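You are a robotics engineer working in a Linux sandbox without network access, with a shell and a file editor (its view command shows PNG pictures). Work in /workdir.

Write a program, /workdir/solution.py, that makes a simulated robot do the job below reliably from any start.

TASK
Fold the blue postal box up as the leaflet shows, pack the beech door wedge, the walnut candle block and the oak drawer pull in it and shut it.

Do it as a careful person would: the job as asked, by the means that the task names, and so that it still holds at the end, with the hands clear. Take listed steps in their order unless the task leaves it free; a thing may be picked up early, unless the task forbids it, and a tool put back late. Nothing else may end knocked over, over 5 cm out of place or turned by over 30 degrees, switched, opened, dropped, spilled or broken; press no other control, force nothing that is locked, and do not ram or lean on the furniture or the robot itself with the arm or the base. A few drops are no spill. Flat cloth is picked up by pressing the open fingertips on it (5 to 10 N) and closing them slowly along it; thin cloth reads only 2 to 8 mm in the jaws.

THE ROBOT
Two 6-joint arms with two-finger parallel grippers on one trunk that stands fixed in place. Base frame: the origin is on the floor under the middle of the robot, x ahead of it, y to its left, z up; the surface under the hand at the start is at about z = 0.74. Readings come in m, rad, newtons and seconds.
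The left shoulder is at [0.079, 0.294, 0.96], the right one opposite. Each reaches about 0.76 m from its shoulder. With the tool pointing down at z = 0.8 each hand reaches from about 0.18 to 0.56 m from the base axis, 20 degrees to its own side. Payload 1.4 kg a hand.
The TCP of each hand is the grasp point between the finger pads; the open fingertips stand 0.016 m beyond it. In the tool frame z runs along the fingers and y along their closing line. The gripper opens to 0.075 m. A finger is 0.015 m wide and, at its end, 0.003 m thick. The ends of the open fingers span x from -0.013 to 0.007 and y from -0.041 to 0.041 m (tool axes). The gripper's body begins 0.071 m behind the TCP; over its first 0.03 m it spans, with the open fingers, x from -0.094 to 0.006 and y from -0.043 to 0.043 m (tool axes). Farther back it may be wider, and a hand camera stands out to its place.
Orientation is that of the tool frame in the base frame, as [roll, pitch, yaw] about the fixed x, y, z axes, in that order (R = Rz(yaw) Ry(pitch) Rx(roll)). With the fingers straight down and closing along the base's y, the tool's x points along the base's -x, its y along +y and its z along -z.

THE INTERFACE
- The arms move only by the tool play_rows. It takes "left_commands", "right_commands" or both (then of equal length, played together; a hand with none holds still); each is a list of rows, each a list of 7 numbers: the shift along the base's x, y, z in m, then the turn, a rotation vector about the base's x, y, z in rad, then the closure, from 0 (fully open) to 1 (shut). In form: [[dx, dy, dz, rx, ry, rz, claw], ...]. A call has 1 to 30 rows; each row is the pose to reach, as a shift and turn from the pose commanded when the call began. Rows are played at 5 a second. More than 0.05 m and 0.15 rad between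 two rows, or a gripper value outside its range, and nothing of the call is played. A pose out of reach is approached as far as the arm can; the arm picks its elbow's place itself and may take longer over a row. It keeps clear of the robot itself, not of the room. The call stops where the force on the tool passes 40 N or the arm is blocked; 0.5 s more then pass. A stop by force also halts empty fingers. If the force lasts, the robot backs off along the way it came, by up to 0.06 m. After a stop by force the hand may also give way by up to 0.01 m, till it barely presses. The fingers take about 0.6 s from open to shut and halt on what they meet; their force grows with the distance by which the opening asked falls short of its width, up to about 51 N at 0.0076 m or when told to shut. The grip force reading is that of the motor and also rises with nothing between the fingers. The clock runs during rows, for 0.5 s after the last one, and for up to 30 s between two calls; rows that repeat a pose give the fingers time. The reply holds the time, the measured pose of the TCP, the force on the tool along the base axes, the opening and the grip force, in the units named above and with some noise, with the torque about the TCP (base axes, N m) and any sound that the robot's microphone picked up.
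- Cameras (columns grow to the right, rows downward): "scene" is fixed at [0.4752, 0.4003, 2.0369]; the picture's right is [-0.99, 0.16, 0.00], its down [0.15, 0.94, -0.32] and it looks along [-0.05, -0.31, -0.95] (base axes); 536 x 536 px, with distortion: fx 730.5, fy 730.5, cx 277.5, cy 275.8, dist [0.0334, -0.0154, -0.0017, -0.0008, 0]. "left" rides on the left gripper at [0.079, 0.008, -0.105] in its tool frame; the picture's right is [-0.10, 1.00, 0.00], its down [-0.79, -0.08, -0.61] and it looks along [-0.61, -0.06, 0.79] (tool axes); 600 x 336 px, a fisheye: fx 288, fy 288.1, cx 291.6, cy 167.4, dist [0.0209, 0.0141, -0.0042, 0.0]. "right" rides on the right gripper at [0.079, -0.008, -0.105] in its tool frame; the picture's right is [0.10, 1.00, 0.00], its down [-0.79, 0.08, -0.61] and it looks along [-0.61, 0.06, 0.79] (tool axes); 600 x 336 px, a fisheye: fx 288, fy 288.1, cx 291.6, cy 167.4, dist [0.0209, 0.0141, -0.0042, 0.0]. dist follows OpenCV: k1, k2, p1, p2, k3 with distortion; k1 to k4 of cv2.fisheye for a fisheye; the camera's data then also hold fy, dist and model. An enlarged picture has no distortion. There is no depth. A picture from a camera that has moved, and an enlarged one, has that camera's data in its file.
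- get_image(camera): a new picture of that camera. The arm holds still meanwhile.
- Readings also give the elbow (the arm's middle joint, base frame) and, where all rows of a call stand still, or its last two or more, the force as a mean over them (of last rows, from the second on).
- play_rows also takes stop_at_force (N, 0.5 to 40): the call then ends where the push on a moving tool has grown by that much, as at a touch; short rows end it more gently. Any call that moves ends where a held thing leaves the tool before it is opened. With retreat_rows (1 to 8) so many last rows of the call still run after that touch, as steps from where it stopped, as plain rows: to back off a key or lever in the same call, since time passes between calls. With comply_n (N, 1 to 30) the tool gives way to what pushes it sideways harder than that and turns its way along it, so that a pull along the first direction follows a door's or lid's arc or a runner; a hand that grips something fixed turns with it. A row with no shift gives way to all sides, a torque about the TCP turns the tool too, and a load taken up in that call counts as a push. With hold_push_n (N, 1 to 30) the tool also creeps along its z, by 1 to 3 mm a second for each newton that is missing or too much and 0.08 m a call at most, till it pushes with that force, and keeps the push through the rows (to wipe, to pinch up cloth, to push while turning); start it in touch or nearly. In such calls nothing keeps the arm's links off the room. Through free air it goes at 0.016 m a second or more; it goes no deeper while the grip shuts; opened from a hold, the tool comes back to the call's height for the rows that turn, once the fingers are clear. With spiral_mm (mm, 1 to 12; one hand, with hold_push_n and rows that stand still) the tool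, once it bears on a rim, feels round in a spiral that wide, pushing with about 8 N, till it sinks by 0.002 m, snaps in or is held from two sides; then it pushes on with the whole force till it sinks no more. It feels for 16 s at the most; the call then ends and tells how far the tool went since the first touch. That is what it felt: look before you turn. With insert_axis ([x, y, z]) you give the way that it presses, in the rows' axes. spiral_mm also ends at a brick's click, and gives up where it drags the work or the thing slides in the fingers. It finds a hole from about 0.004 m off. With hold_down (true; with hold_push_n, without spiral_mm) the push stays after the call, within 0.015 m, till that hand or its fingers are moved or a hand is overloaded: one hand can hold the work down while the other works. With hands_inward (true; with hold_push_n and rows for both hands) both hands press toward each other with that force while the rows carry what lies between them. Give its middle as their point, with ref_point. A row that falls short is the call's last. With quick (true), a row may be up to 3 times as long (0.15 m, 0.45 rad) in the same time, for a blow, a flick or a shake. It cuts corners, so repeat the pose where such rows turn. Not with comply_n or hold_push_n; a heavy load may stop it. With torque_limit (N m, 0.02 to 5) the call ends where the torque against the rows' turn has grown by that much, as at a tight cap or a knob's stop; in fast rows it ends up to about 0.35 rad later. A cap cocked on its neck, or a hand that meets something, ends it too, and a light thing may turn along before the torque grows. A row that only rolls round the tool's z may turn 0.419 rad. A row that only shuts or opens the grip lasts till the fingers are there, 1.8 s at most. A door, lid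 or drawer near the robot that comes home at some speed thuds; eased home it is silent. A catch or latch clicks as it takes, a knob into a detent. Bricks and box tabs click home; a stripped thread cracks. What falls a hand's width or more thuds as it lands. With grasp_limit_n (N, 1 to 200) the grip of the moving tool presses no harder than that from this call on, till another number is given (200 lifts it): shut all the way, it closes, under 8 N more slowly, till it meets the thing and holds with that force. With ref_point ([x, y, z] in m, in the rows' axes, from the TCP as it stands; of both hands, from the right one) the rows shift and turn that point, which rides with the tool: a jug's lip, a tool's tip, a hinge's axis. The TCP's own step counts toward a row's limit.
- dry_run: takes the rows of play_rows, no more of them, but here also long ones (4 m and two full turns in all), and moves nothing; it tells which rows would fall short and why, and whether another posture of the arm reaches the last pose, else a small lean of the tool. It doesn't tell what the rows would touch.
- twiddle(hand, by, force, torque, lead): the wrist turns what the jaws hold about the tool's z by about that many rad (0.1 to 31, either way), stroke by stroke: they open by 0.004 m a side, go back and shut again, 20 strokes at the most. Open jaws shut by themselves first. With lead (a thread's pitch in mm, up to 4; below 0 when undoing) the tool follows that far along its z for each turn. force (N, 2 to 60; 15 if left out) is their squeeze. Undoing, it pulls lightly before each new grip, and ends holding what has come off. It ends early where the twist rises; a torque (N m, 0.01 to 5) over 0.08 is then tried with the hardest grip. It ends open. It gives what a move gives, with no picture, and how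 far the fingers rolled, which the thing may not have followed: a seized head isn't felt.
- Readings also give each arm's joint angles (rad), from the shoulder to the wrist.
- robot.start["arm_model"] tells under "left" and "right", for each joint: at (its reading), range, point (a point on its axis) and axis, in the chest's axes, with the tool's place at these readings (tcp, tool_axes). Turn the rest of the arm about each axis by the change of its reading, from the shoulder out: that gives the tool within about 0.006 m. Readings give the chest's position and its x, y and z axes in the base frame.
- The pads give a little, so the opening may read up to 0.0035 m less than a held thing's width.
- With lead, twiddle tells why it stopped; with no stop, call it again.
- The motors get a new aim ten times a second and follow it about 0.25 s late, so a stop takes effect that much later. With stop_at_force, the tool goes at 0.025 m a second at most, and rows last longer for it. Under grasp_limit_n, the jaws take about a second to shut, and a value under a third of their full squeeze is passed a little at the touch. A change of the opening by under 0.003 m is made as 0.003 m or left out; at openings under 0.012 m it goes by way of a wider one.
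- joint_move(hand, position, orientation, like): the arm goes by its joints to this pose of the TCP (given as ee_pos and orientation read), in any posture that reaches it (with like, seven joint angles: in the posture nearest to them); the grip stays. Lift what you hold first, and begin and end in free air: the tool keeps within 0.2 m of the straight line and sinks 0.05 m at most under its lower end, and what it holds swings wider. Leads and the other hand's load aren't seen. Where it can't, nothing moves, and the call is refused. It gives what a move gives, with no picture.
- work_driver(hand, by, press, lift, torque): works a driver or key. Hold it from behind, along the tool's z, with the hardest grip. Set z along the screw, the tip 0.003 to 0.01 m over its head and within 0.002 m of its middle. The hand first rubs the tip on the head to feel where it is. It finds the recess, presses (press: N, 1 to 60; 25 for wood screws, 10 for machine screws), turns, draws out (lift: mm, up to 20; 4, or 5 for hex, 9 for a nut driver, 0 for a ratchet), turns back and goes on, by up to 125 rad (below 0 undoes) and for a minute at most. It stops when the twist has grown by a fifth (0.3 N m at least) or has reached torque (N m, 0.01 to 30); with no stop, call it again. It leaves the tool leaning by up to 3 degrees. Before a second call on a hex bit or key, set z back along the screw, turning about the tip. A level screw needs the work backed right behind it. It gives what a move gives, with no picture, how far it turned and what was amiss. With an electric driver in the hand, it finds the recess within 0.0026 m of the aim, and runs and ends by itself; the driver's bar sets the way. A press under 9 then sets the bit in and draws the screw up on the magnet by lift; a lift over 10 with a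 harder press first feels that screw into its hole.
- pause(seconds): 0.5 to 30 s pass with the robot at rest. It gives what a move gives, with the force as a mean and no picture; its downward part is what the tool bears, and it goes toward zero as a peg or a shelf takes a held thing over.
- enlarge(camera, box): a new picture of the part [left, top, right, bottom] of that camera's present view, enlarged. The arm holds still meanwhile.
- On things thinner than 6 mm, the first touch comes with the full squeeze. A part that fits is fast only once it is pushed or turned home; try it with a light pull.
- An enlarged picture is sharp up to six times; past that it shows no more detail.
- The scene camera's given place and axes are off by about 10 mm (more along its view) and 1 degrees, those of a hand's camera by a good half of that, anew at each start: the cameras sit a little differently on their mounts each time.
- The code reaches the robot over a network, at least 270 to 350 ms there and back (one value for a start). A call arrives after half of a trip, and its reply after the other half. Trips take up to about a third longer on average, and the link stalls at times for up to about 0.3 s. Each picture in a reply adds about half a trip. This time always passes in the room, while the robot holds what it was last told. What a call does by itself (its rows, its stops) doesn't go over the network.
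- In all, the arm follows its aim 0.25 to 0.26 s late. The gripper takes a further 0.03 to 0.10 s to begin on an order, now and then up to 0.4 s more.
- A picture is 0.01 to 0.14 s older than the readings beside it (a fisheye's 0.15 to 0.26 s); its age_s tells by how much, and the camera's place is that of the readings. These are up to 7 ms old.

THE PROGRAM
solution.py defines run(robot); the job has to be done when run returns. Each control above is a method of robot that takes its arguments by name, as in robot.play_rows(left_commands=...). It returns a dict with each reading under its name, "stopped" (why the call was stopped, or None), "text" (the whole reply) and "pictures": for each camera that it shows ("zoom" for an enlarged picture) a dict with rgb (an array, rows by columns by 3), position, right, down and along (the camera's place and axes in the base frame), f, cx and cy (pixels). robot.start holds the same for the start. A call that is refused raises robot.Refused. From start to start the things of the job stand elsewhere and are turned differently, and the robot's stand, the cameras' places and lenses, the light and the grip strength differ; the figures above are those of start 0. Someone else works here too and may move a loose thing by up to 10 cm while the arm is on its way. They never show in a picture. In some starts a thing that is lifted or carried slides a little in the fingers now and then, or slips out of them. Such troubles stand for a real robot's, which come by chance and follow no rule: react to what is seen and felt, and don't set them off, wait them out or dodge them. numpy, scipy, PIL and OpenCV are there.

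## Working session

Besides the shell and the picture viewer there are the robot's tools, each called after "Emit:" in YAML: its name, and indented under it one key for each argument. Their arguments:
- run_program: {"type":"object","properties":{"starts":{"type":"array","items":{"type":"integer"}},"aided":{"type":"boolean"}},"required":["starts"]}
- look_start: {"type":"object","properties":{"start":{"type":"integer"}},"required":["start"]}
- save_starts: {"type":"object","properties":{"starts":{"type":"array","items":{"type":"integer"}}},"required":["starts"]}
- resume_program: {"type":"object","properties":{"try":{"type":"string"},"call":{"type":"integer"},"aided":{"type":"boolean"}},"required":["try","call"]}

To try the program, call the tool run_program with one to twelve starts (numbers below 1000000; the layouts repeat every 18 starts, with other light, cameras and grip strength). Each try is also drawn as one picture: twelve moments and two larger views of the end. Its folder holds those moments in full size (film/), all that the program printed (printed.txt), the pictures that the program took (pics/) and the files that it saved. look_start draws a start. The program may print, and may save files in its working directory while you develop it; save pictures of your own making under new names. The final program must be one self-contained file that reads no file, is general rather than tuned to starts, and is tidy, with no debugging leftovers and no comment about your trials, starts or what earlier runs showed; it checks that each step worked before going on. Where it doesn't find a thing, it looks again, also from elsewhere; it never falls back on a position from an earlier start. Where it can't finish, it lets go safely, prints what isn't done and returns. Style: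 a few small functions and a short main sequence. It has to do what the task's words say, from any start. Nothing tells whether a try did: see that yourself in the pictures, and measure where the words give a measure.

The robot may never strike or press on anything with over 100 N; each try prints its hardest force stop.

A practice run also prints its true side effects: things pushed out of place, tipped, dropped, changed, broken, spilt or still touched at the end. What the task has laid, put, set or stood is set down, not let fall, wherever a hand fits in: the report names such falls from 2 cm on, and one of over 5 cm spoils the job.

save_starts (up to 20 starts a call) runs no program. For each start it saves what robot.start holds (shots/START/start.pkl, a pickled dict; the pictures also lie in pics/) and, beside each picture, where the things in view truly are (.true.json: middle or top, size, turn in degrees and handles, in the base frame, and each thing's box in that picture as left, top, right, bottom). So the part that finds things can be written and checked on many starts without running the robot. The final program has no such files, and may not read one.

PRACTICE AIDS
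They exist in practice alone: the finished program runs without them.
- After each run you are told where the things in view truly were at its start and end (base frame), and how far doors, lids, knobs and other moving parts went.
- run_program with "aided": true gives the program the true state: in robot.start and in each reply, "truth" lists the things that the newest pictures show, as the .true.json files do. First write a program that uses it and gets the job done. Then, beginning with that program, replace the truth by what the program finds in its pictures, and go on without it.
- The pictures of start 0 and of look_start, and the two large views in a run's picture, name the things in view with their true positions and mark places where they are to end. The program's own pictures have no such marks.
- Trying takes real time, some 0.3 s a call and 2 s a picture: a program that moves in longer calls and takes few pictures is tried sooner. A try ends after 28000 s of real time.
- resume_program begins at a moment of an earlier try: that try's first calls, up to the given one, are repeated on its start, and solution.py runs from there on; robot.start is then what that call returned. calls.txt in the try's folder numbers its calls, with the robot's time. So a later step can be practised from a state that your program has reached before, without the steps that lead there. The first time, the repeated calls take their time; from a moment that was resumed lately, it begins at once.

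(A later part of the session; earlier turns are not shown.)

```bash
cd /workdir; cat src/a_base.py src/b_arm.py src/d_box.py src/f_move.py
```

```text
from collections import namedtuple
from contextlib import suppress
from copy import copy
from functools import partial
from itertools import dropwhile, product

import cv2
import numpy as np
from scipy.ndimage import map_coordinates
from scipy.optimize import least_squares
from scipy.spatial.transform import Rotation

TABLE = 0.74
CARD = 0.003
TIP = 0.018                      # where the fingertips touch, beyond the TCP
JAW = 0.075
X, Y, Z = np.eye(3)
rad = np.radians


class Failed(Exception):
    """A step of the job can't be done."""


# ---------------------------------------------------------------- poses

def turn(vector):
    return Rotation.from_rotvec(vector).as_matrix()


def turn_of(R):
    return Rotation.from_matrix(R).as_rotvec()


def about(axis, angle):
    """Rotations about the x, y or z axis (0, 1, 2) by an array of angles."""
    i, j = (axis + 1) % 3, (axis + 2) % 3
    R = np.zeros(np.shape(angle) + (3, 3))
    R[..., axis, axis] = 1
    R[..., i, i] = R[..., j, j] = np.cos(angle)
    R[..., j, i] = np.sin(angle)
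    R[..., i, j] = -R[..., j, i]
    return R


def pose(R=np.eye(3), p=np.zeros(3)):
    R, p = np.asarray(R, float), np.asarray(p, float)
    T = np.zeros(np.broadcast_shapes(R.shape[:-2], p.shape[:-1]) + (4, 4))
    T[..., :3, :3], T[..., :3, 3], T[..., 3, 3] = R, p, 1
    return T


def small_pose(x):
    return pose(turn(x[3:6]), x[:3])


def flat_pose(x, y, yaw):
    return pose(about(2, yaw), np.stack([x, y, TABLE + 0 * x], -1))


def raised(T, height):
    return pose(p=height * Z) @ T


def backed(T, by):
    return T @ pose(p=-by * Z)


def apply(T, points):
    return np.asarray(points) @ np.swapaxes(T[..., :3, :3], -1, -2) + (T[..., None, :3, 3] if T.ndim > 2 else T[:3, 3])


def unit(v):
    return v / np.linalg.norm(v, axis=-1, keepdims=True)


def heading(angle):
    return np.stack([np.cos(angle), np.sin(angle), 0 * angle], -1)


def azimuth(v):
    return np.arctan2(v[..., 1], v[..., 0])


def wrap(angle):
    return (angle + np.pi) % (2 * np.pi) - np.pi


def upright(yaw):
    """Fingers down, with the camera's side of the hand toward the heading yaw."""
    return about(2, yaw) @ np.diag([1.0, -1.0, -1.0])


def leaning(yaw, toward, lean):
    """As upright, with the hand's top leant toward a heading."""
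    return about(2, toward) @ about(1, lean) @ upright(yaw - toward)


def wrench(push, R=np.eye(3)):
    """A force followed by a torque (none, if only a force is given), turned by R."""
    push = np.asarray(push, float)
    return np.concatenate([push[..., :3] @ R.T, push[..., 3:] @ R.T if push.shape[-1] > 3 else 0 * push], -1)


inv = np.linalg.inv


# ---------------------------------------------------------------- arms

JOINTS = [0, 1, 3, 4, 5, 6]
# Spread of an arm's unknowns: joint zeros, foot pose, camera pose, play, sag and the links' lengths.
ARM_SPREAD = np.array([[.02, .03, .03, .04, .04, .04], [.007] * 3 + [.012] * 3,
                       [.005, .005, .01] + [.008] * 3, [.002] * 6, [0, .01, .01, .01, .01, 0], [.001, .003, .003, .001, 0, 0]])
PLAY = -0.002
# In rad: each joint's friction, its growth with the load (N m), and the sag with that load.
FRICTION = np.array([[8.2, 8, 6, 11.5, 12, 12.7], [0, 2.1, 2.3, 4, 13, 0], [0, -0.4, -0.6, 0, 0, 0]]) / 1e3
STIFFNESS = np.array([80.0, 80, 80, 10, 10, 10])    # of the joints, N m / rad


class Arm:
    """One arm: its kinematics, their measured errors, and the friction of its joints."""
    load = np.zeros((0, 4))      # balls that fill what the hand carries

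    def __init__(self, start, side):
        model = start["arm_model"][side]
        point, axes = np.array(model["point"])[JOINTS], np.array(model["tool_axes"])
        self.side, self.sign = side, np.sign(model["axis"][0][2])
        self.range = np.array(model["range"])[JOINTS]
        self.q = np.array(model["at"])[JOINTS]
        self.foot = np.r_[point[0, :2], point[1, 2]] + start["chest position"]
        wrist = point[5] + axes[2] * (axes[2] @ (point[4] - point[5]))
        self.links = np.linalg.norm([np.r_[(point[1] - point[0])[:2], 0], point[2] - point[1],
                                     point[3] - point[2], wrist - point[3]], axis=1)
        self.crook = self.q[1] + self.q[2] - np.arccos(unit(point[3] - point[2])[2])
        self.reach = axes @ (model["tcp"] - wrist) + TIP * Z
        seen = camera_pose(start["pictures"][side])
        self.mount = inv(self.read(self.q)) @ seen
        outward = np.sign(self.foot[1])      # at rest the arm swings out, the farther if the scene camera looks past it
        self.aside = outward * (1.55 if outward * start["pictures"]["scene"]["position"][1] > 0.55 else 0.75)
        self.error = 0 * ARM_SPREAD
        self.aim, self.goal = self.q.copy(), self.q.copy()
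        self.way = np.zeros(6)
        self.claw, self.width, self.force, self.push = 0.0, JAW, np.zeros(3), np.zeros(6)

    def skeleton(self, q, longer=0):
        """Shoulder, elbow, forearm's end and wrist, and the tool's axes, for joint angles q."""
        swing = about(2, self.sign * q[..., 0])
        pitch = np.cumsum(q[..., 1:4], -1)
        angles = np.concatenate([np.full_like(q[..., :1], np.pi / 2), pitch - [0, self.crook, 0]], -1)
        bones = np.stack([np.sin(angles), 0 * angles, np.cos(angles)], -1) * (self.links + longer)[:, None]
        R = (swing @ about(1, pitch[..., 2]) @ about(0, self.sign * (q[..., 4] - np.pi / 2))
             @ about(2, self.sign * q[..., 5]))
        return np.cumsum(bones, -2) @ np.swapaxes(swing, -1, -2) + self.foot, R

    def read(self, q, longer=0):
        """The fingertips' pose as the motors have it."""
        points, R = self.skeleton(q, longer)
        return pose(R, points[..., 3, :] + R @ self.reach)

    def bend(self, q, way, error):
        """How far the joints truly stand from their readings."""
        pitch = np.cumsum(q[..., 1:4], -1) - [0, self.crook, 0]
        lever = np.sin(pitch)
        load = np.stack([0 * q[..., 0], lever[..., 0] + lever[..., 1], lever[..., 1], lever[..., 2],
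                         (q[..., 4] - np.pi / 2) * np.cos(pitch[..., 2]), 0 * q[..., 0]], -1)
        return error[0] + (error[3] + PLAY) * way + error[4] * load

    def footing(self, error):
        return pose(p=self.foot) @ small_pose(error[1]) @ pose(p=-self.foot)

    def tip(self, q=None, way=None, error=None):
        """The fingertips' true pose."""
        q, way = (self.q, self.way) if q is None else (q, 0 if way is None else way)
        error = self.error if error is None else error
        return self.footing(error) @ self.read(q + self.bend(q, way, error), error[5, :4])

    def camera(self, q=None, way=None):
        return self.tip(q, way) @ self.mount @ small_pose(self.error[2])

    def solve(self, T):
        """Joint readings for true fingertip poses, and how far inside their ranges they stay."""
        T = inv(self.footing(self.error)) @ T
        wrist = T[..., :3, 3] - T[..., :3, :3] @ self.reach - self.foot
        swing = azimuth(wrist)
        M = about(2, -swing) @ T[..., :3, :3]
        pitch = np.arctan2(M[..., 0, 2], M[..., 2, 2]) % (2 * np.pi)
        out, upper, fore, last = self.links + self.error[5, :4]
        r = np.hypot(wrist[..., 0], wrist[..., 1]) - out - last * np.sin(pitch)
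        h = wrist[..., 2] - last * np.cos(pitch)
        cosine = (r * r + h * h - upper ** 2 - fore ** 2) / (2 * upper * fore)
        elbow = np.arccos(np.clip(cosine, -1, 1))
        shoulder = np.arctan2(r, h) - np.arctan2(fore * np.sin(elbow), upper + fore * np.cos(elbow))
        q = np.stack([self.sign * swing, shoulder, elbow + self.crook, pitch - shoulder - elbow - self.crook,
                      np.pi / 2 - self.sign * np.arcsin(np.clip(M[..., 1, 2], -1, 1)),
                      self.sign * np.arctan2(M[..., 1, 0], M[..., 1, 1])], -1)
        q = q - self.bend(q - self.error[0], 0, self.error)
        return q, self.margin(q) - 5 * np.maximum(cosine - 1, 0)

    def margin(self, q):
        """How far joint angles stay inside their ranges, and from a stretched elbow."""
        inside = np.minimum(q - self.range[:, 0], self.range[:, 1] - q).min(-1)
        return np.minimum(inside, q[..., 2] - self.crook - 0.3)

    def strain(self, q, push):
        """How far the aims must lie beyond the joints for the fingertips to give a force and a torque."""
        T, nudged = self.read(q)[..., None, :, :], self.read(q[..., None, :] + 1e-5 * np.eye(6))
        spin = (nudged[..., :3, :3] @ np.swapaxes(T[..., :3, :3], -1, -2))[..., [2, 0, 1], [1, 2, 0]]
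        levers = np.concatenate([nudged[..., :3, 3] - T[..., :3, 3], spin], -1) / 1e-5
        return (levers * wrench(push)[..., None, :]).sum(-1) / STIFFNESS

    def lag(self, q, way):
        """How far the joints stay behind their aims: their friction grows with the weight they bear."""
        points, R = self.skeleton(q)
        out = heading(self.sign * q[0])
        shoulder, elbow, fore, wrist = points @ out
        hand = wrist + 0.07 * R[:, 2] @ out
        forearm = 9.8 * (hand - elbow) + 7.8 * (fore - elbow)
        load = np.array([0, forearm + 29.4 * (elbow - shoulder), forearm, 9.8 * (hand - fore),
                         0.7 * R[:, 2] @ np.cross(Z, out), 0])
        return way * (FRICTION[0] + FRICTION[1] * np.abs(load)) + FRICTION[2] * load

    def aims(self, path):
        """Motor aims that make the joints follow a path in spite of their friction."""
        at, aims = self.goal, []
        for q in path:
            moved = np.abs(q - at) > 0.0015
            self.way = np.where(moved, np.sign(q - at), self.way)
            at = np.where(moved, q, at)
            aims.append(q + self.lag(q, self.way) - (self.error[3] + PLAY) * self.way)
        return np.array(aims)

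    def nudged(self, q):
        """Aims for a small correction of an arm that stands free."""
        short = q - (self.error[3] + PLAY) * self.way - self.q
        way = np.where(np.abs(short) > 0.0025, np.sign(short), 0)
        back = self.q + 0.5 * short + 0.9 * self.lag(q, way)
        aim = np.where(way == 0, self.aim, np.where(way == self.way, self.aim + 0.9 * short, back))
        self.way = np.where(way == 0, self.way, way)
        return aim

    def rows(self, aims, claws):
        tcp = self.read(np.vstack([self.aim, aims])) @ pose(p=-TIP * Z)
        turns = turn_of(tcp[1:, :3, :3] @ tcp[0, :3, :3].T)
        return np.c_[tcp[1:, :3, 3] - tcp[0, :3, 3], turns, claws].tolist()

    def rest(self):
        """After a stop the motors aim at where the joints are."""
        self.aim, self.goal, self.push = self.q.copy(), self.q.copy(), np.zeros(6)

    def take(self, reply):
        if self.side + "_joint angles" in reply:
            self.q = np.array(reply[self.side + "_joint angles"])[JOINTS]
            self.width = reply[self.side + "_grip_width"]
            self.force = np.array(reply[self.side + "_force"])


# ---------------------------------------------------------------- the box

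def mirrored(half):
    return half + [(-u, v) for u, v in half[::-1]]


def box_panels():
    """Name: (parent, a point of the crease, outward direction, outline), flat, from the floor's middle.

    u runs across the blank and v toward the lid; the figures are in mm."""
    panels = {
        "floor": (None, (0, 0), (0, 1), mirrored([(86.5, -81.5), (86.5, 81.5)])),
        "front": ("floor", (0, -81.5), (0, -1), mirrored([(88, -132.3), (88, -81.5)])),
        "rim": ("front", (0, -132.3), (0, -1), mirrored([(84, -139.2), (84, -132.3)])),
        "inner": ("rim", (0, -139.2), (0, -1), mirrored([(80.9, -188.3), (83.7, -139.2)])),
        "back": ("floor", (0, 81.5), (0, 1), mirrored([(86.4, 81.5), (86.4, 132.5)])),
        "lid": ("back", (0, 132.5), (0, 1), mirrored([(82.5, 132.5), (82.5, 285.3)])),
        "flap": ("lid", (0, 285.3), (0, 1), mirrored([(77, 285.3), (65.5, 327.5)]))}
    ear = [(89.8, 78.5), (135.6, 78.5), (135.6, 118), (125.9, 137.3), (89.8, 137.3)]
    wing = [(82, 138.4), (89.5, 139.7), (98.5, 145.6), (106.5, 154), (116, 168.6), (124.6, 185.6),
            (124.6, 261.7), (82, 278)]
    for s, tag in ((1, "+"), (-1, "-")):
        wall = [(86.5, -78.5), (137.4, -78.5), (137.4, 78.5), (86.5, 78.5)]
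        panels["side" + tag] = ("floor", (86.5 * s, 0), (s, 0), [(u * s, v) for u, v in wall][::s])
        panels["wing" + tag] = ("lid", (82 * s, 0), (s, 0), [(u * s, v) for u, v in wing][::s])
        for e, end in ((1, "back ear"), (-1, "front ear")):
            panels[end + tag] = ("side" + tag, (0, 78.5 * e), (0, e), [(u * s, v * e) for u, v in ear][::s * e])
    return {name: (parent, np.r_[np.array(at) / 1e3, CARD / 2], np.r_[out, 0.0], np.array(outline) / 1e3)
            for name, (parent, at, out, outline) in panels.items()}


PANELS = box_panels()


class Box:
    """Where the box stands and how far each crease is folded."""

    def __init__(self, T, angles=None):
        self.T, self.angles = T, dict.fromkeys(PANELS, 0.0) | (angles or {})

    def frame(self, name):
        """Takes points of the flat blank's panel to where they are now."""
        parent, at, out, _ = PANELS[name]
        if parent is None:
            return self.T
        R = turn(np.cross(out, Z) * self.angles[name])
        return self.frame(parent) @ pose(R, at - R @ at)

    def frames(self):
        return np.array([self.frame(name) for name in PANELS])

    def folded(self, angles):
        return Box(self.T, self.angles | angles)

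    def crease(self, name):
        """The frame of a panel's crease in that of the box: x leads on into the unfolded panel, z to the inside."""
        parent, at, out, _ = PANELS[name]
        return inv(self.T) @ self.frame(parent) @ pose(np.c_[out, np.cross(Z, out), Z], at)

    def corners(self, names=PANELS):
        """Of these panels, in the box's frame."""
        local = Box(np.eye(4), self.angles)
        return np.vstack([apply(local.frame(n), np.c_[PANELS[n][3], 0 * PANELS[n][3][:, 0]]) for n in names])

    def blocks(self, names=PANELS):
        """Blocks round those of these panels that don't lie on the table."""
        blocks = [(self.frame(n), np.r_[PANELS[n][3].min(0), 0], np.r_[PANELS[n][3].max(0), CARD]) for n in names]
        return [(T, low, high) for T, low, high in blocks if T[2, 2] < 0.99 or T[2, 3] > TABLE + 0.01]


def depth(name):
    """How far a panel reaches from its crease."""
    _, at, out, outline = PANELS[name]
    return ((outline - at[:2]) @ out[:2]).max()


def family(name):
    """A panel and all that hang on it."""
    return [name] + [n for child, panel in PANELS.items() if panel[0] == name for n in family(child)]


def edge_points(name, step=0.005):
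    """Points round a flat panel, the outward direction at each, and whether the card is cut there."""
    outline, found = np.pad(PANELS[name][3], ((0, 0), (0, 1))), []
    creases = [panel[1:3] for other, panel in PANELS.items() if panel[0] and name in (other, panel[0])]
    for a, b in zip(outline, np.roll(outline, -1, 0)):
        count, along = int((np.linalg.norm(b - a) - 0.001) / step), unit(b - a)
        cut = not any(abs((a - at) @ out) + abs((b - at) @ out) < 0.002 for at, out in creases)
        for p in (a + b) / 2 + np.outer(np.arange(count) - (count - 1) / 2, along * step):
            if not (p[1] < -0.188 and 0.028 < abs(p[0]) < 0.067):       # the tabs stand out here
                found.append(np.r_[p, np.cross(along, Z), cut])
    return np.array(found)


def bounds(name):
    """The half planes whose common part is a flat panel."""
    outline = PANELS[name][3]
    normals = unit(np.roll(outline, -1, 0) - outline)[:, ::-1] * [1, -1]
    return np.resize(np.c_[normals, (normals * outline).sum(1)], (8, 3))


NAMES = list(PANELS)
EDGES = np.vstack([edge_points(name) for name in NAMES])
OWNERS = np.concatenate([[k] * len(edge_points(name)) for k, name in enumerate(NAMES)])
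BOUNDS = np.array([bounds(name) for name in NAMES])
MOVES = np.array([[name in family(crease) for crease in NAMES[1:]] for name in NAMES])


# ---------------------------------------------------------------- moving

def between(A, B, fractions):
    s = np.asarray(fractions)[:, None]
    return pose(turn(s * turn_of(B[:3, :3] @ A[:3, :3].T)) @ A[:3, :3], A[:3, 3] + s * (B[:3, 3] - A[:3, 3]))


def timed(poses, forces, speed):
    """Poses a row apart along a way through the given ones, and their places among those.

    A repeated pose lasts a row, and a force is built up gently."""
    lengths = [max(np.linalg.norm(B[:3, 3] - A[:3, 3]) / speed, np.linalg.norm(turn_of(B[:3, :3] @ A[:3, :3].T))
                   / min(0.55, 8 * speed), 0.2 * np.allclose(A, B), 1e-6) for A, B in zip(poses, poses[1:])]
    marks = np.r_[0, np.cumsum(np.maximum(lengths, np.diff(np.sqrt(np.linalg.norm(forces, axis=1) + 1)) / 2.5))]
    steps = np.r_[np.ones(int(np.ceil(marks[-1] * 5 - 0.4))), 0.4]
    times = np.cumsum(steps) / steps.sum() * marks[-1]
    places = np.interp(times, marks, np.arange(len(poses)))
    legs = np.minimum(places.astype(int), len(lengths) - 1)
    return np.array([between(poses[k], poses[k + 1], [s - k])[0] for k, s in zip(legs, places)]), places


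def resampled(values, places):
    return np.array([np.interp(places, np.arange(len(values)), column) for column in np.transpose(values)]).T


class Hands:
    """Both arms, moved in true coordinates."""

    def __init__(self, robot):
        self.robot = robot
        self.arms = self.left, self.right = Arm(robot.start, "left"), Arm(robot.start, "right")
        self.clicks, self.astray = 0, set()

    def take(self, reply):
        for arm in self.arms:
            arm.take(reply)
            if reply.get("stopped"):
                arm.rest()
        if reply.get("stopped") or "out of reach" in reply["text"]:
            self.astray = set(self.arms)
        self.clicks += str(reply.get("heard", "")).count("click")
        return reply

    def play(self, paths, claws=None, pushes=None, **options):
        """Plays joint paths, a row for each entry, for one arm or both."""
        count = max(len(path) for path in paths.values())
        plans = {}
        for arm, path in paths.items():
            index = np.minimum(np.arange(count), len(path) - 1)
            path = np.asarray(path)[index]
            push = np.broadcast_to((pushes or {}).get(arm, 0.0), (index[-1] + 1, 6))[index]
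            aims = np.clip(arm.aims(path) + arm.strain(path, push), *(arm.range + [.004, -.004]).T)
            arm.goal, arm.push = path[-1], push[-1]
            plans[arm] = np.c_[aims, np.broadcast_to((claws or {}).get(arm, arm.claw), index[-1] + 1)[index].clip(0, 1)]
        return self.send(plans, **options)

    def send(self, plans, **options):
        plans = spaced(plans)
        for first in range(0, len(next(iter(plans.values()))), 30):
            part = {arm: plan[first:first + 30] for arm, plan in plans.items()}
            rows = {arm.side + "_commands": arm.rows(plan[:, :6], plan[:, 6]) for arm, plan in part.items()}
            reply = self.robot.play_rows(**rows, **options)
            for arm, plan in part.items():
                arm.aim, arm.claw = plan[-1, :6], plan[-1, 6]
            if self.take(reply)["stopped"]:
                break
        return reply

    def line(self, arm, poses, speed=0.12, width=None, push=np.zeros(3), rest=1, hold=0, **options):
        """Takes the fingertips along straight lines through poses, with an opening and a push at each.

        With hold, the other hand presses down that hard, and against the push."""
        claw = arm.claw if width is None else 1 - np.asarray(width) / JAW
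        extras = np.c_[np.broadcast_to(claw, len(poses)), np.broadcast_to(wrench(push), (len(poses), 6))]
        extras = np.vstack([np.r_[arm.claw, arm.push], extras])
        steps, places = timed([arm.tip(arm.goal), *poses], extras[:, 1:4], speed)
        (path, margin), extras = arm.solve(steps), resampled(extras, places)
        if margin[-1] < -0.02:
            raise Failed("a hand can't reach")
        index = np.minimum(np.arange(len(path) + rest), len(path) - 1)
        paths, pushes = {arm: path[index]}, {arm: extras[index, 1:]}
        if hold:
            other = self.other(arm)
            paths[other], pushes[other] = other.goal + 0 * paths[arm], wrench(pushes[arm][:, :3] * [-0.6, -0.6, 0] - hold * Z)
        return self.play(paths, {arm: extras[index, 0]}, pushes, **options)

    def together(self, ends):
        """Takes both hands at once along short lines, each to a pose with an opening and a push."""
        shares = np.array([0.2, 0.4, 0.6, 0.8, 1, 1])
        return self.play({arm: arm.solve(between(arm.tip(arm.goal), T, shares))[0] for arm, (T, _, _) in ends.items()},
                         {arm: 1 - width / JAW for arm, (_, width, _) in ends.items()},
                         {arm: arm.push + np.outer(shares, push - arm.push) for arm, (_, _, push) in ends.items()})

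    def grip(self, arm, width, **options):
        """Opens or shuts the fingers of a hand that stands still."""
        return self.send({arm: np.tile(np.r_[arm.aim, 1 - np.clip(width / JAW, 0, 1)], (2, 1))}, **options)

    def withdraw(self, arm, by):
        """Takes a hand back from what it touches."""
        T = arm.tip()
        self.line(arm, [T, raised(T, 0.005), backed(raised(T, 0.005), by)], 0.1)

    def swing(self, ways, widths=None):
        """Takes arms through free air by their joints, together, through the given joint angles."""
        ways = {arm: np.vstack([arm.goal, way]) for arm, way in ways.items()}
        fine = np.linspace(0, len(next(iter(ways.values()))) - 1, 121)
        seconds = 1e-6
        for arm, way in ways.items():
            T = arm.read(resampled(way, fine))
            seconds = np.maximum(seconds, np.maximum(
                np.linalg.norm(np.diff(T[:, :3, 3], axis=0), axis=1) / 0.2,
                np.linalg.norm(turn_of(T[1:, :3, :3] @ np.swapaxes(T[:-1, :3, :3], 1, 2)), axis=1) / 0.65))
        steps = np.r_[0.6, np.ones(int(seconds.sum() * 5)), 0.5, 0.2, 0]
        places = np.interp(np.cumsum(steps) / steps.sum() * seconds.sum(), np.r_[0, np.cumsum(seconds)], fine)
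        reply = self.play({arm: resampled(way, places) for arm, way in ways.items()},
                          {arm: 1 - width / JAW for arm, width in (widths or {}).items()})
        if reply["stopped"] and "left the tool" not in reply["stopped"]:
            raise Failed("an arm was stopped on its way")
        for arm in ways:
            self.restate(arm)

    def restate(self, arm):
        """After a stop, tells a hand in free air its aim outright, as the rows only count on from the last one."""
        if arm in self.astray:
            T = arm.read(arm.aim) @ pose(p=-TIP * Z)
            self.take(self.robot.joint_move(hand=arm.side, position=T[:3, 3].tolist(), like=np.insert(arm.aim, 2, 0).tolist(),
                                            orientation=Rotation.from_matrix(T[:3, :3]).as_euler("xyz").tolist()))
            self.astray.discard(arm)

    def other(self, arm):
        return self.left if arm is self.right else self.right

    def settle(self, arm, T, within=0.001, tries=3):
        """Corrects the hand's place in free air till it is within so much of the pose."""
        for _ in range(tries):
            if np.linalg.norm(arm.tip()[:3, 3] - T[:3, 3]) < within:
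                break
            self.send({arm: np.tile(np.r_[arm.nudged(arm.solve(T)[0]), arm.claw], (2, 1))})

    def wait(self, seconds):
        self.take(self.robot.pause(seconds=seconds))

    def picture(self, camera):
        return self.take(self.robot.get_image(camera=camera))["pictures"][camera]

    def enlarged(self, box):
        return self.take(self.robot.enlarge(camera="scene", box=[int(edge) for edge in box]))["pictures"]["zoom"]


def spaced(plans):
    """Puts rows in between wherever a step would be too long for the robot."""
    plans = {arm: np.vstack([np.r_[arm.aim, arm.claw], plan]) for arm, plan in plans.items()}
    need = 0
    for arm, plan in plans.items():
        T = arm.read(plan[:, :6]) @ pose(p=-TIP * Z)
        need = np.maximum.reduce([need + 0 * plan[1:, 0], np.linalg.norm(np.diff(T[:, :3, 3], axis=0), axis=1) / 0.047,
                                  np.linalg.norm(turn_of(T[1:, :3, :3] @ np.swapaxes(T[:-1, :3, :3], 1, 2)), axis=1) / 0.144])
    at = np.concatenate([k + np.arange(1, n + 1) / n for k, n in enumerate(need.astype(int) + 1)])
    return {arm: resampled(plan, at) for arm, plan in plans.items()}
```

```bash
cd /workdir; cat src/g_shape.py src/h_plan.py src/i_bench.py
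```

```text
# ---------------------------------------------------------------- clearances

def beads(a, b, r0, r1, n):
    return np.linspace([*a, r0], [*b, r1], n) / 1e3


# Balls (x, y, z, radius) in the fingertips' frame that fill one finger and the rest of a hand.
FINGER = np.vstack([beads((3.5, 1, -2), (2, 4, -28), 2, 4.5, 3), beads((-3.5, 1, -2), (-22, 4, -28), 2, 4.5, 3),
                    beads((0, 7, -42), (-29, 7, -42), 7.5, 7, 2), beads((-4, 10, -57), (-46, 10, -57), 11, 10, 3),
                    beads((-5, 12, -74), (-85, 12, -76), 12, 11, 4)])
HAND = np.vstack([beads((-7, y, -95), (-79, y, -95), 17, 17, 4) for y in (-28, 0, 28)]
                 + [beads((-44, 0, -124), (-44, 0, -194), 31, 31, 3), beads((-82, 0, -117), (-82, 0, -117), 18, 18, 1),
                    beads((5, 0, -133), (55, 0, -133), 12, 12, 3), beads((85, 0, -130), (85, 0, -130), 21, 21, 1)])
EXTREMES = [3, 11, 14, 19]       # the balls of a hand that stand out farthest
TIPS = 12                        # so many of an arm's balls, the first ones, are meant to touch things
CHEST = (np.eye(4), np.array([-0.16, -0.46, 0.79]), np.array([0.169, 0.46, 0.848]))


def hand_balls(width, T, load=Arm.load):
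    """Middles and radii of the balls that fill a hand with its fingertips at T."""
    sides = np.tile([1, -1], len(FINGER))[:, None]
    hand = np.vstack([np.repeat(FINGER, 2, 0) * np.c_[sides ** 2, sides, sides ** 2, sides ** 2], HAND, load])
    spread = np.multiply.outer(width, np.vstack([sides * Y / 2, np.zeros((len(hand) - len(sides), 3))]))
    return apply(T, hand[:, :3] + spread), hand[:, 3]


def arm_balls(arm, q, width):
    """Middles and radii of the balls that fill an arm, but for its shoulder."""
    q = q + arm.error[0]
    shoulder, elbow, fore, wrist = np.moveaxis(arm.skeleton(q)[0][..., None, :], -3, 0)
    across = heading(arm.sign * q[..., :1] + np.pi / 2)
    up, out = np.cross(unit(fore - elbow), across), np.cross(unit(wrist - fore), across)
    s = np.linspace(0, 1, 6)[:, None]
    links = np.concatenate([shoulder + (elbow - shoulder) * s[3:], elbow + (fore - elbow) * s + 0.058 * (1 - s) * up,
                            (fore + wrist) / 2, wrist + 0.052 * out], -2)
    hand, radii = hand_balls(width, arm.read(q), arm.load)
    middles = np.concatenate([hand, links], -2)
    radii = np.r_[radii, np.array([35, 40, 45, 42, 38, 35, 33, 33, 36, 34, 37]) / 1e3]
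    return np.float32(apply(arm.footing(arm.error), middles)), np.float32(radii)


def gaps(balls, blocks):
    """How far each ball stays from the nearest of some blocks (pose, low corner, high corner)."""
    middles, radii = balls
    nearest = np.ones(middles.shape[:-1])
    for T, low, high in blocks:
        beyond = np.abs((middles - apply(T, (low + high) / 2)) @ T[:3, :3]) - (high - low) / 2
        nearest = np.minimum(nearest, np.sqrt((np.maximum(beyond, 0) ** 2).sum(-1)))
    return nearest - radii


def ball_gap(a, b):
    """How far two sets of balls stay apart."""
    square = (a[0] ** 2).sum(-1)[..., :, None] + (b[0] ** 2).sum(-1)[..., None, :] - 2 * a[0] @ np.swapaxes(b[0], -1, -2)
    return ((np.sqrt(np.abs(square)) - b[1]).min(-1) - a[1]).min(-1)


def over_table(balls):
    return balls[0][..., 2] - balls[1] - TABLE


# ---------------------------------------------------------------- planning

Stroke = namedtuple("Stroke", "poses widths pushes speed")      # of the fingertips, in the box's frame
Work = namedtuple("Work", "strokes holds press cost how")       # the other hand may press at one of the holds
Task = namedtuple("Task", "works moving states enough", defaults=((), 0.006))   # states: angles that moving panels pass
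Plan = namedtuple("Plan", "room arm work hold")                 # hold: the other hand's pose in the box's frame
AMPLE = 0.02                                                    # more room than this is no better
HOLD, HOVER = 15.0, 0.06                                        # the holding hand's push, and its height before
HOLD_TURNS = np.array([(yaw, toward, lean) for yaw in rad(np.arange(0, 360, 24)) for lean in rad([12, 30, 45])
                       for toward in rad(np.arange(0, 360, 30 if lean > 0.3 else 90))])


def stroke(frame, R, points, widths, pushes=(0, 0, 0), speed=0.08, side=np.zeros(3)):
    """The pad of the finger on that side (with none, the middle) goes through points of a frame."""
    points = np.atleast_2d(points)
    widths = np.broadcast_to(widths, len(points))
    aside = R[..., 1] * np.sign(R[..., 1] @ side)[..., None] * widths[:, None] / 2
    return Stroke(frame @ pose(R, points - aside), widths, wrench(pushes, frame[:3, :3]) + np.zeros((len(points), 6)), speed)


def chain(*strokes):
    return Stroke(*(np.concatenate([s[k] for s in strokes]) for k in range(3)), strokes[0].speed)


def arc(radius, angles, along=0.0):
    """Points round a crease, in its frame."""
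    angles = np.atleast_1d(angles)
    return np.c_[radius * np.cos(angles), along + 0 * angles, radius * np.sin(angles)]


def corner_drop(R):
    """How far the fingertips' lowest corner lies under their middle."""
    return 0.006 * np.abs(R[..., 2, 0])


def elbow_room(arm, T, width, push, things, panels):
    """The balls of an arm at some poses and at its aims for them, and the room that it has, in m or tens of rad."""
    q, margin = arm.solve(T)
    aim = q + arm.strain(q, push)
    balls, aimed = arm_balls(arm, q, width), arm_balls(arm, aim, width)
    margin = np.minimum.reduce([margin, arm.margin(aim), 2.25 - q[..., 2]])
    card = np.minimum(gaps(balls, panels), over_table(balls))[..., TIPS:].min(-1)
    give = np.linalg.norm(aimed[0][..., 0, :] - balls[0][..., 0, :], axis=-1)
    room = np.minimum.reduce([(margin - 0.03) / 10, card + 0.004, gaps(balls, things).min(-1) - 0.008,
                              gaps(aimed, [CHEST]).min(-1) - 0.008, (0.135 - give) / 2])
    return q, np.stack([balls[0], aimed[0]]), balls[1], room


def presses(points):
    """All the poses in which shut fingers may press on some points."""
    R = leaning(*HOLD_TURNS.T)
    return pose(R, np.array(points)[:, None] + corner_drop(R)[:, None] * Z).reshape(-1, 4, 4)


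def best_hold(arm, box, work, things, table, panels, swept):
    """The best of a work's holds, clear of the balls that the other arm sweeps."""
    down, press = box.T @ work.holds, work.press
    cost = 0.006 * (1 + down[:, 2, 2]) + np.linspace(0, 0.002, len(down))
    able = (arm.solve(down)[1] > 0.1) & (inside(table, down[:, :3, 3]) > 0.005)
    best = -1, None
    if not able.any():
        return best
    down, cost = down[able], cost[able]
    _, middles, radii, room = elbow_room(arm, np.stack([down, backed(down, HOVER)]), 0, [[box.T[:3, :3] @ press], [0 * Z]], things, panels)
    room = np.minimum(room.min(0), AMPLE) - cost
    for batch in np.array_split(np.argsort(-room), len(room) // 40 + 1):
        if room[batch[0]] <= best[0] + 0.001:
            break
        apart = np.minimum(ball_gap((middles[:, 0, batch], radii), swept).min(0),
                           ball_gap((middles[0, 1, batch], radii), [part[:len(radii)] for part in swept]))
        score = np.minimum(room[batch], apart - 0.02 - cost[batch])
        if score.max() > best[0]:
            best = score.max(), inv(box.T) @ down[batch[score.argmax()]]
    return best


def joined(works):
    """The poses, openings and pushes of each work, as arrays."""
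    return [np.array([np.concatenate([s[k] for s in work.strokes]) for work in works]) for k in range(3)]


def backing(table, T, pushes):
    """The room that the table's edge leaves to fingertips that press down hard."""
    return np.where(pushes[..., 2] < -10, (inside(table, T[..., :3, 3]) - 0.015) / 2, 1)


def hopes(arms, places, table, works):
    """For each place of the box, the most room that the joints, the table and the robot's chest leave to any of the works."""
    poses, widths, pushes = joined(works)
    best = np.full(len(places), -1.0)
    for arm in arms:
        T = places[:, None, None] @ poses
        q, margin = arm.solve(T)
        room = np.minimum((np.minimum(margin, 2.25 - q[..., 2]) - 0.03) / 10, backing(table, T, pushes))
        room = np.minimum(room, gaps((apply(T, HAND[EXTREMES, :3]), HAND[EXTREMES, 3]), [CHEST]).min(-1) - 0.008)
        best = np.maximum(best, (np.minimum(room.min(-1), AMPLE) - [work.cost for work in works]).max(-1))
    return best


def choose(arms, box, things, table, task):
    """The arm and the way of working that leave the most room, with a hold for the other hand if one is asked for."""
    works, standing = task.works, box.blocks(set(PANELS) - set(task.moving))
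    if not works:
        return Plan(-1, None, None, None)
    passing = standing + [block for angles in task.states for block in box.folded(angles).blocks(task.moving)]
    poses, widths, pushes = joined(works)
    options = []
    for arm in arms:
        q, middles, radii, room = elbow_room(arm, box.T @ poses, widths, wrench(pushes, box.T[:3, :3]), things, standing)
        room = np.minimum(room, backing(table, box.T @ poses, pushes)).min(1)
        room = np.minimum(room, AMPLE) - [work.cost for work in works] - (np.abs(np.diff(q, axis=1)).max((1, 2)) > 2)
        options += [(room[k], arm, work, middles[:, k], radii) for k, work in enumerate(works)]
    best = Plan(-1, None, None, None)
    for room, arm, work, middles, radii in sorted(options, key=lambda option: -option[0])[:12]:
        if room <= max(best.room + 0.002, -0.015):
            break
        hold = None
        if work.holds is not None:
            other = arms[1 - arms.index(arm)]
            held, hold = best_hold(other, box, work, things, table, passing, outstanding(middles, radii))
            room = min(room, held - work.cost)
        if room > best.room:
            best = Plan(room, arm, work, hold)
    return best


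def outstanding(middles, radii, count=7):
    """The balls of a few of an arm's postures, the first one first, that stand for all of them."""
    middles = middles.reshape(-1, len(radii), 3)
    picked = [0]
    for _ in range(count - 1):
        picked.append(np.abs(middles[:, None] - middles[picked]).max((2, 3)).min(1).argmax())
    return middles[picked].reshape(-1, 3), np.tile(radii, count)


def standby(arm):
    """Joint angles with the hand out of the way, on its own side."""
    return arm.solve(pose(upright(np.pi + arm.aside), arm.foot * [1, 1, 0] + 0.26 * heading(arm.aside) + 0.98 * Z))[0]


def route(arms, goals, widths, things, panels, rng):
    """Joint angles for both arms to pass through on the way to their goals, clear of all things and of each other."""
    ends = np.array([[arm.goal for arm in arms], [goals.get(arm, arm.goal) for arm in arms]])
    free = np.array([arm in goals for arm in arms])[:, None]
    away = np.array([standby(arm) for arm in arms])
    best = np.inf, None
    for spread in (0, 0.1, 0.2, 0.3, 0.4, 0.4, 0.6, 0.6):
        count = 60 if spread else 1
        share = np.sort(rng.uniform(-0.3, 1.3, (count, 2, 2, 1)), 1).clip(0, 1) if spread else np.reshape([.3, .6], (1, 2, 1, 1))
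        vias = ends[0] + share * (ends[1] - ends[0])
        vias += free * spread * (rng.uniform(0, 2, (count, 1, 2, 1)) ** 2 / 2 * (away - vias)
                                 + rng.normal(size=(count, 1, 2, 6)) * 0.6 - np.array([0, 1, 1, -2, 0, 0]) / 3)
        ways = np.concatenate([np.broadcast_to(ends[:1], (count, 1, 2, 6)), vias, np.broadcast_to(ends[1:], (count, 1, 2, 6))], 1)
        q = np.concatenate([np.linspace(ways[:, k], ways[:, k + 1], 9, axis=1) for k in range(3)], 1)
        balls = [arm_balls(arm, q[:, :, k], max(arm.width, widths.get(arm, 0))) for k, arm in enumerate(arms)]
        rooms = [ball_gap(*balls) - 0.02]
        for k, arm in enumerate(arms):
            rooms += [gaps(balls[k], things).min(-1) - 0.01, np.minimum(gaps(balls[k], panels), over_table(balls[k])).min(-1),
                      arm.margin(q[:, :, k]) / 5]
        rooms = np.array(rooms)
        lack = (np.minimum(np.minimum(rooms[..., :1], rooms[..., -1:]) - 0.003, 0.015) - rooms).max((0, 2)).clip(0)
        cost = 1000 * lack + (np.abs(np.diff(ways, axis=1)) * [2, 2, 1, 1, 1, 1]).max((2, 3)).sum(1)
        if cost.min() < best[0]:
            best = cost.min(), ways[cost.argmin()], lack[cost.argmin()]
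        if best[2] < 0.001:
            break
    log("route", spread, best[0], best[2])
    if best[2] > 0.012:
        raise Failed("no free way for the arms")
    return {arm: best[1][1:, k] for k, arm in enumerate(arms) if arm in goals}


# ---------------------------------------------------------------- the bench

HOME = np.array([0.4, 0.0])      # where the middle of the blank is best worked on


def grown(block, by):
    return block[0], block[1] - by, block[2] + by


def item_block(name, T):
    return T, SIZES[name] * np.array([-0.5, -0.5, 0]), SIZES[name] * np.array([0.5, 0.5, 1])


class Bench:
    """The hands, and what is known of the things before them."""

    def __init__(self, robot):
        self.hands = Hands(robot)
        self.scene = np.eye(4)           # takes the scene camera's given pose to its true one
        self.box, self.guesses = Box(flat_pose(*TABLE_MIDDLE)), []      # guesses: angles that the next look may find
        self.items, self.packed = {}, {}                                # poses on the table, and in the box
        self.leaflet, self.table, self.mirrors = [], None, [1, -1]
        self.margin = 0.03               # round all things, for as long as the arms' errors aren't known
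        self.rng, self.whim = np.random.default_rng(0), 0.001           # whim: how much chance has to say in a plan

    def things(self, but=None):
        blocks = self.leaflet + [item_block(name, T) for name, T in self.items.items() if name != but]
        return [CHEST] + [grown(block, self.margin) for block in blocks]

    def contents(self):
        return [item_block(name, self.box.T @ T) for name, T in self.packed.items()]

    def scene_view(self, points=None, doubt=(0.003, 0.001)):
        """The scene camera's view, enlarged round some points if they are given."""
        picture = self.hands.robot.start["pictures"]["scene"]
        size = np.array(picture["rgb"].shape[1::-1])
        if points is None:
            picture = self.hands.picture("scene")
        else:
            pixels = project(picture, self.scene @ camera_pose(picture), points)
            half = np.clip(np.ptp(pixels, axis=0).max() / 2 + 12, 45, size.min() / 2)
            middle = np.clip((pixels.min(0) + pixels.max(0)) / 2, half, size - half)
            picture = self.hands.enlarged(np.r_[middle - half, middle + half])
        return View(picture, self.scene @ camera_pose(picture), doubt)

    def hand_view(self, arm):
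        self.hands.restate(arm)
        return View(self.hands.picture(arm.side), arm.camera(), (0.0007, 0.003))

    def expect(self, name, likely, low, high):
        """Tells the next look at what angle a crease is likely to rest, and between which ones for sure."""
        self.box.angles[name] = likely
        self.guesses = [{name: angle} for angle in np.arange(low, high, 0.002 / min(depth(name) * len(family(name)), 0.12))]

    def look(self, arm=None):
        """Finds the box's place and angles anew, above all as a hand in free air sees them; gives how far it has moved."""
        views = [self.hand_view(arm)] if arm else []
        views.append(self.scene_view(apply(self.box.T, self.box.corners())))
        box, share = track(views, self.box, self.guesses)
        if share < 0.45:
            views.append(self.scene_view())
            rough = find_box(views, self.box, place_of(self.box.T), [0.15, 0.15, rad(48)])
            box, share = max([(box, share)] + [track(views, rough, self.guesses) for _ in [rough] if rough], key=lambda found: found[1])
        if share < 0.2:
            raise Failed("the box isn't to be seen")
        moved = np.abs(apply(inv(self.box.T) @ box.T, self.box.corners()) - self.box.corners()).max()
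        self.box, self.guesses = box, []
        return moved

    def travel(self, poses, widths=None):
        """Takes hands through free air to poses, or to joint angles."""
        goals = {arm: arm.solve(T)[0] if np.ndim(T) == 2 else T for arm, T in poses.items()}
        self.hands.swing(route(self.hands.arms, goals, widths or {}, self.things(), self.box.blocks(), self.rng), widths)

    def stand_by(self):
        self.travel({arm: standby(arm) for arm in self.hands.arms})

    def let_go(self):
        """Takes both hands back from whatever they touch, and out of the way."""
        for arm in self.hands.arms:
            if arm.tip()[2, 3] < TABLE + 0.12:
                self.hands.grip(arm, arm.width + 0.012, grasp_limit_n=200)
                with suppress(Failed):
                    self.hands.withdraw(arm, HOVER)
        self.stand_by()

    def plan_at(self, T, task):
        """The best plan for a task with the box standing at T."""
        return choose(self.hands.arms, Box(T, self.box.angles), self.things(), self.table, task)

    def free_ways(self, starts, ends):
        """Whether the box can slide in a straight line from each of some places (x, y, yaw) to the other."""
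        corners = self.box.corners()
        rim = np.vstack([corners, (corners + np.roll(corners, 1, 0)) / 2])
        clear = gaps((apply(flat_pose(*np.linspace(starts, ends, 7).T), rim), 0), self.things()).min(-1)
        return (clear >= np.minimum(clear[:, :1], [0] + [0.015] * 5 + [0.025]) - 0.001).all(1)

    def places(self):
        """Where the box can slide to, what speaks against each place, and the first stop on the way there."""
        here = place_of(self.box.T)
        spots = np.r_[HOME, here[2]] + grid([0.14, 0.27, rad(72)], [0.02, 0.03, rad(12)])
        spots = spots[inside(self.table, apply(flat_pose(*spots.T), self.box.corners(["floor"]))).min(-1) > 0]
        spots = spots[gaps((apply(flat_pose(*spots.T), self.box.corners()), 0), self.things()).min(-1) > 0.015]
        direct = self.free_ways(here, spots)
        stops, ways = spots.copy(), np.where(direct, np.linalg.norm((spots - here) * [1, 1, 0.2], axis=1), np.inf)
        for k in self.rng.permutation(np.flatnonzero(direct))[:12]:
            onward = 0.15 + ways[k] + np.linalg.norm((spots - spots[k]) * [1, 1, 0.2], axis=1)
            better = np.flatnonzero(onward < ways)
            better = better[self.free_ways(spots[k], spots[better])]
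            stops[better], ways[better] = spots[k], onward[better]
        T, stops, ways = (values[ways < np.inf] for values in (flat_pose(*spots.T), flat_pose(*stops.T), ways))
        astray = np.linalg.norm(apply(T, [0.04 * Y])[:, 0, :2] - HOME, axis=1) + 0.2 * np.abs(T[:, 0, 1])
        return T, 0.025 * (ways + astray - astray.min(initial=1)), stops

    def better_place(self, task, room, enough):
        """Where the box is worth sliding next for a task that has so much room now, or None."""
        places, costs, stops = self.places()
        best = min(room + 0.003, enough) - 0.02 * (room < 0), None
        hope = np.minimum(hopes(self.hands.arms, places, self.table, task.works), 0.014) - costs
        for k in np.argsort(-hope)[:50]:
            if hope[k] < best[0] + 0.002:
                break
            there = self.plan_at(places[k], task).room
            if there > room + 0.002 and min(there, 0.014) - costs[k] > best[0]:
                best = min(there, 0.014) - costs[k], stops[k]
        return best[1]

    def plan(self, task):
        """The best plan for a task, if need be after the box is slid to a better place."""
        task = task._replace(works=[work._replace(cost=work.cost + self.rng.uniform(0, self.whim)) for work in task.works])
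        plan = self.plan_at(self.box.T, task)
        for enough in np.minimum(task.enough, [1, 0.001, 0.001, 0.001]):
            log("plan", task.moving[:1], plan.room, describe(plan))
            if plan.room >= enough or (place := self.better_place(task, plan.room, enough)) is None:
                break
            slide(self, place)
            plan = self.plan_at(self.box.T, task)
        if plan.room < -0.006:
            raise Failed("the hands have no room")
        return plan

    def begin(self, plan, gap=0):
        """Brings the working hand to its start, and has the other one press the card down or keep away."""
        arm, other, first = plan.arm, self.hands.other(plan.arm), plan.work.strokes[0]
        aside = standby(other) if plan.hold is None else backed(self.box.T @ plan.hold, HOVER)
        self.travel({arm: self.box.T @ first.poses[0], other: aside}, {arm: first.widths[0], other: gap})
        if self.look(arm) > 0.03:
            raise Failed("the box has been moved")
        if plan.hold is not None:
            down = self.box.T @ plan.hold
            self.hands.line(other, [raised(backed(down, 0.004), 0.005), down, down, down], 0.06, push=np.outer([0, -1, -5, -10], Z))

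    def do(self, arm, s, **options):
        """Makes a stroke; one that ends in free air is taken to its end even after a stop."""
        poses = self.box.T @ s.poses
        reply = self.hands.line(arm, poses, s.speed, s.widths, wrench(s.pushes, self.box.T[:3, :3]), **options)
        if reply["stopped"] and not s.pushes[-1].any():
            self.hands.line(arm, [arm.tip(), poses[-1]], s.speed, s.widths[-1], **options)

    def do_both(self, strokes):
        """Takes both hands at once to the ends of their strokes."""
        self.hands.together({arm: (self.box.T @ s.poses[-1], s.widths[-1], wrench(s.pushes[-1], self.box.T[:3, :3]))
                             for arm, s in strokes.items()})

    def place(self, arm, name, side=0):
        """Where a hand's fingertips are in the frame of a crease: their middle, or the inner (-1) or outer (1) one."""
        T = inv(self.box.T @ self.box.crease(name)) @ arm.tip()
        return T[:3, 3] + side * T[:3, 1] * np.sign(T[0, 1]) * arm.width / 2 - corner_drop(T[:3, :3]) * Z

    def end(self, plan):
        """Has the holding hand let go, and looks at what has come of the work."""
        if plan.hold is not None:
            self.hands.withdraw(self.hands.other(plan.arm), HOVER)
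        self.look(plan.arm)


def box_grips(bench):
    """Ways to take the box along, by a wall or by pressing on its floor: the fingertips' pose, opening and push."""
    box, grips = bench.box, []
    turns = [upright(yaw) @ about(1, pitch) for yaw in (np.pi / 2, -np.pi / 2) for pitch in rad([0, 25, -25])]
    for wall in ("side+", "side-"):
        if box.angles[wall] > rad(70):
            grips += [(box.crease(wall) @ pose(R, arc(0.033, box.angles[wall], along)[0]), 0.028, 0, wall)
                      for R in turns for along in (0, 0.04, -0.04)]
    if not grips:
        grips = [(pose(about(2, yaw) @ R, [u, v, CARD + corner_drop(R)]), 0.06, 13, "floor")
                 for R in turns for yaw in rad([0, 45, 90, 135]) for u, v in ((0, 0), (0.04, 0), (-0.04, 0), (0, 0.04))]
    return [(T, width, press) for T, width, press, held in grips
            if gaps(hand_balls(width, box.T @ T), box.blocks(set(PANELS) - {held}) + bench.contents()).min() > 0.001]


def slide(bench, goal):
    """Slides the box to another place."""
    def way():
        return inv(bench.box.T) @ between(bench.box.T, goal, np.linspace(0, 1, 7))
    works = []
    for grip, width, press in box_grips(bench):
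        poses = np.array([raised(grip, 0.05), *(way() @ grip), raised(way()[-1] @ grip, 0.05)])
        works.append(Work([Stroke(poses, np.full(9, width), wrench(np.outer([0] + [-press] * 7 + [0], Z)), 0.08)],
                          None, None, 0.002 * abs(grip[2, 0]), (grip, width, press)))
    plan = bench.plan(Task(works, NAMES, enough=-1))
    hands, arm, (grip, width, press) = bench.hands, plan.arm, plan.work.how
    bench.begin(plan)
    poses = bench.box.T @ way() @ grip
    hands.line(arm, [raised(poses[0], 0.005), poses[0], poses[0]], 0.07, push=np.outer([0, 0.2, 1], -press * Z))
    if not press:
        hands.grip(arm, 0, grasp_limit_n=15)
    bench.box.T = goal
    hands.line(arm, poses, 0.07, push=press * (0.25 * unit(poses[-1, :3, 3] - poses[0, :3, 3] + 0.01 * Z) - Z))
    hands.grip(arm, width, grasp_limit_n=200)
    hands.withdraw(arm, 0.05)
    bench.look(arm)
```

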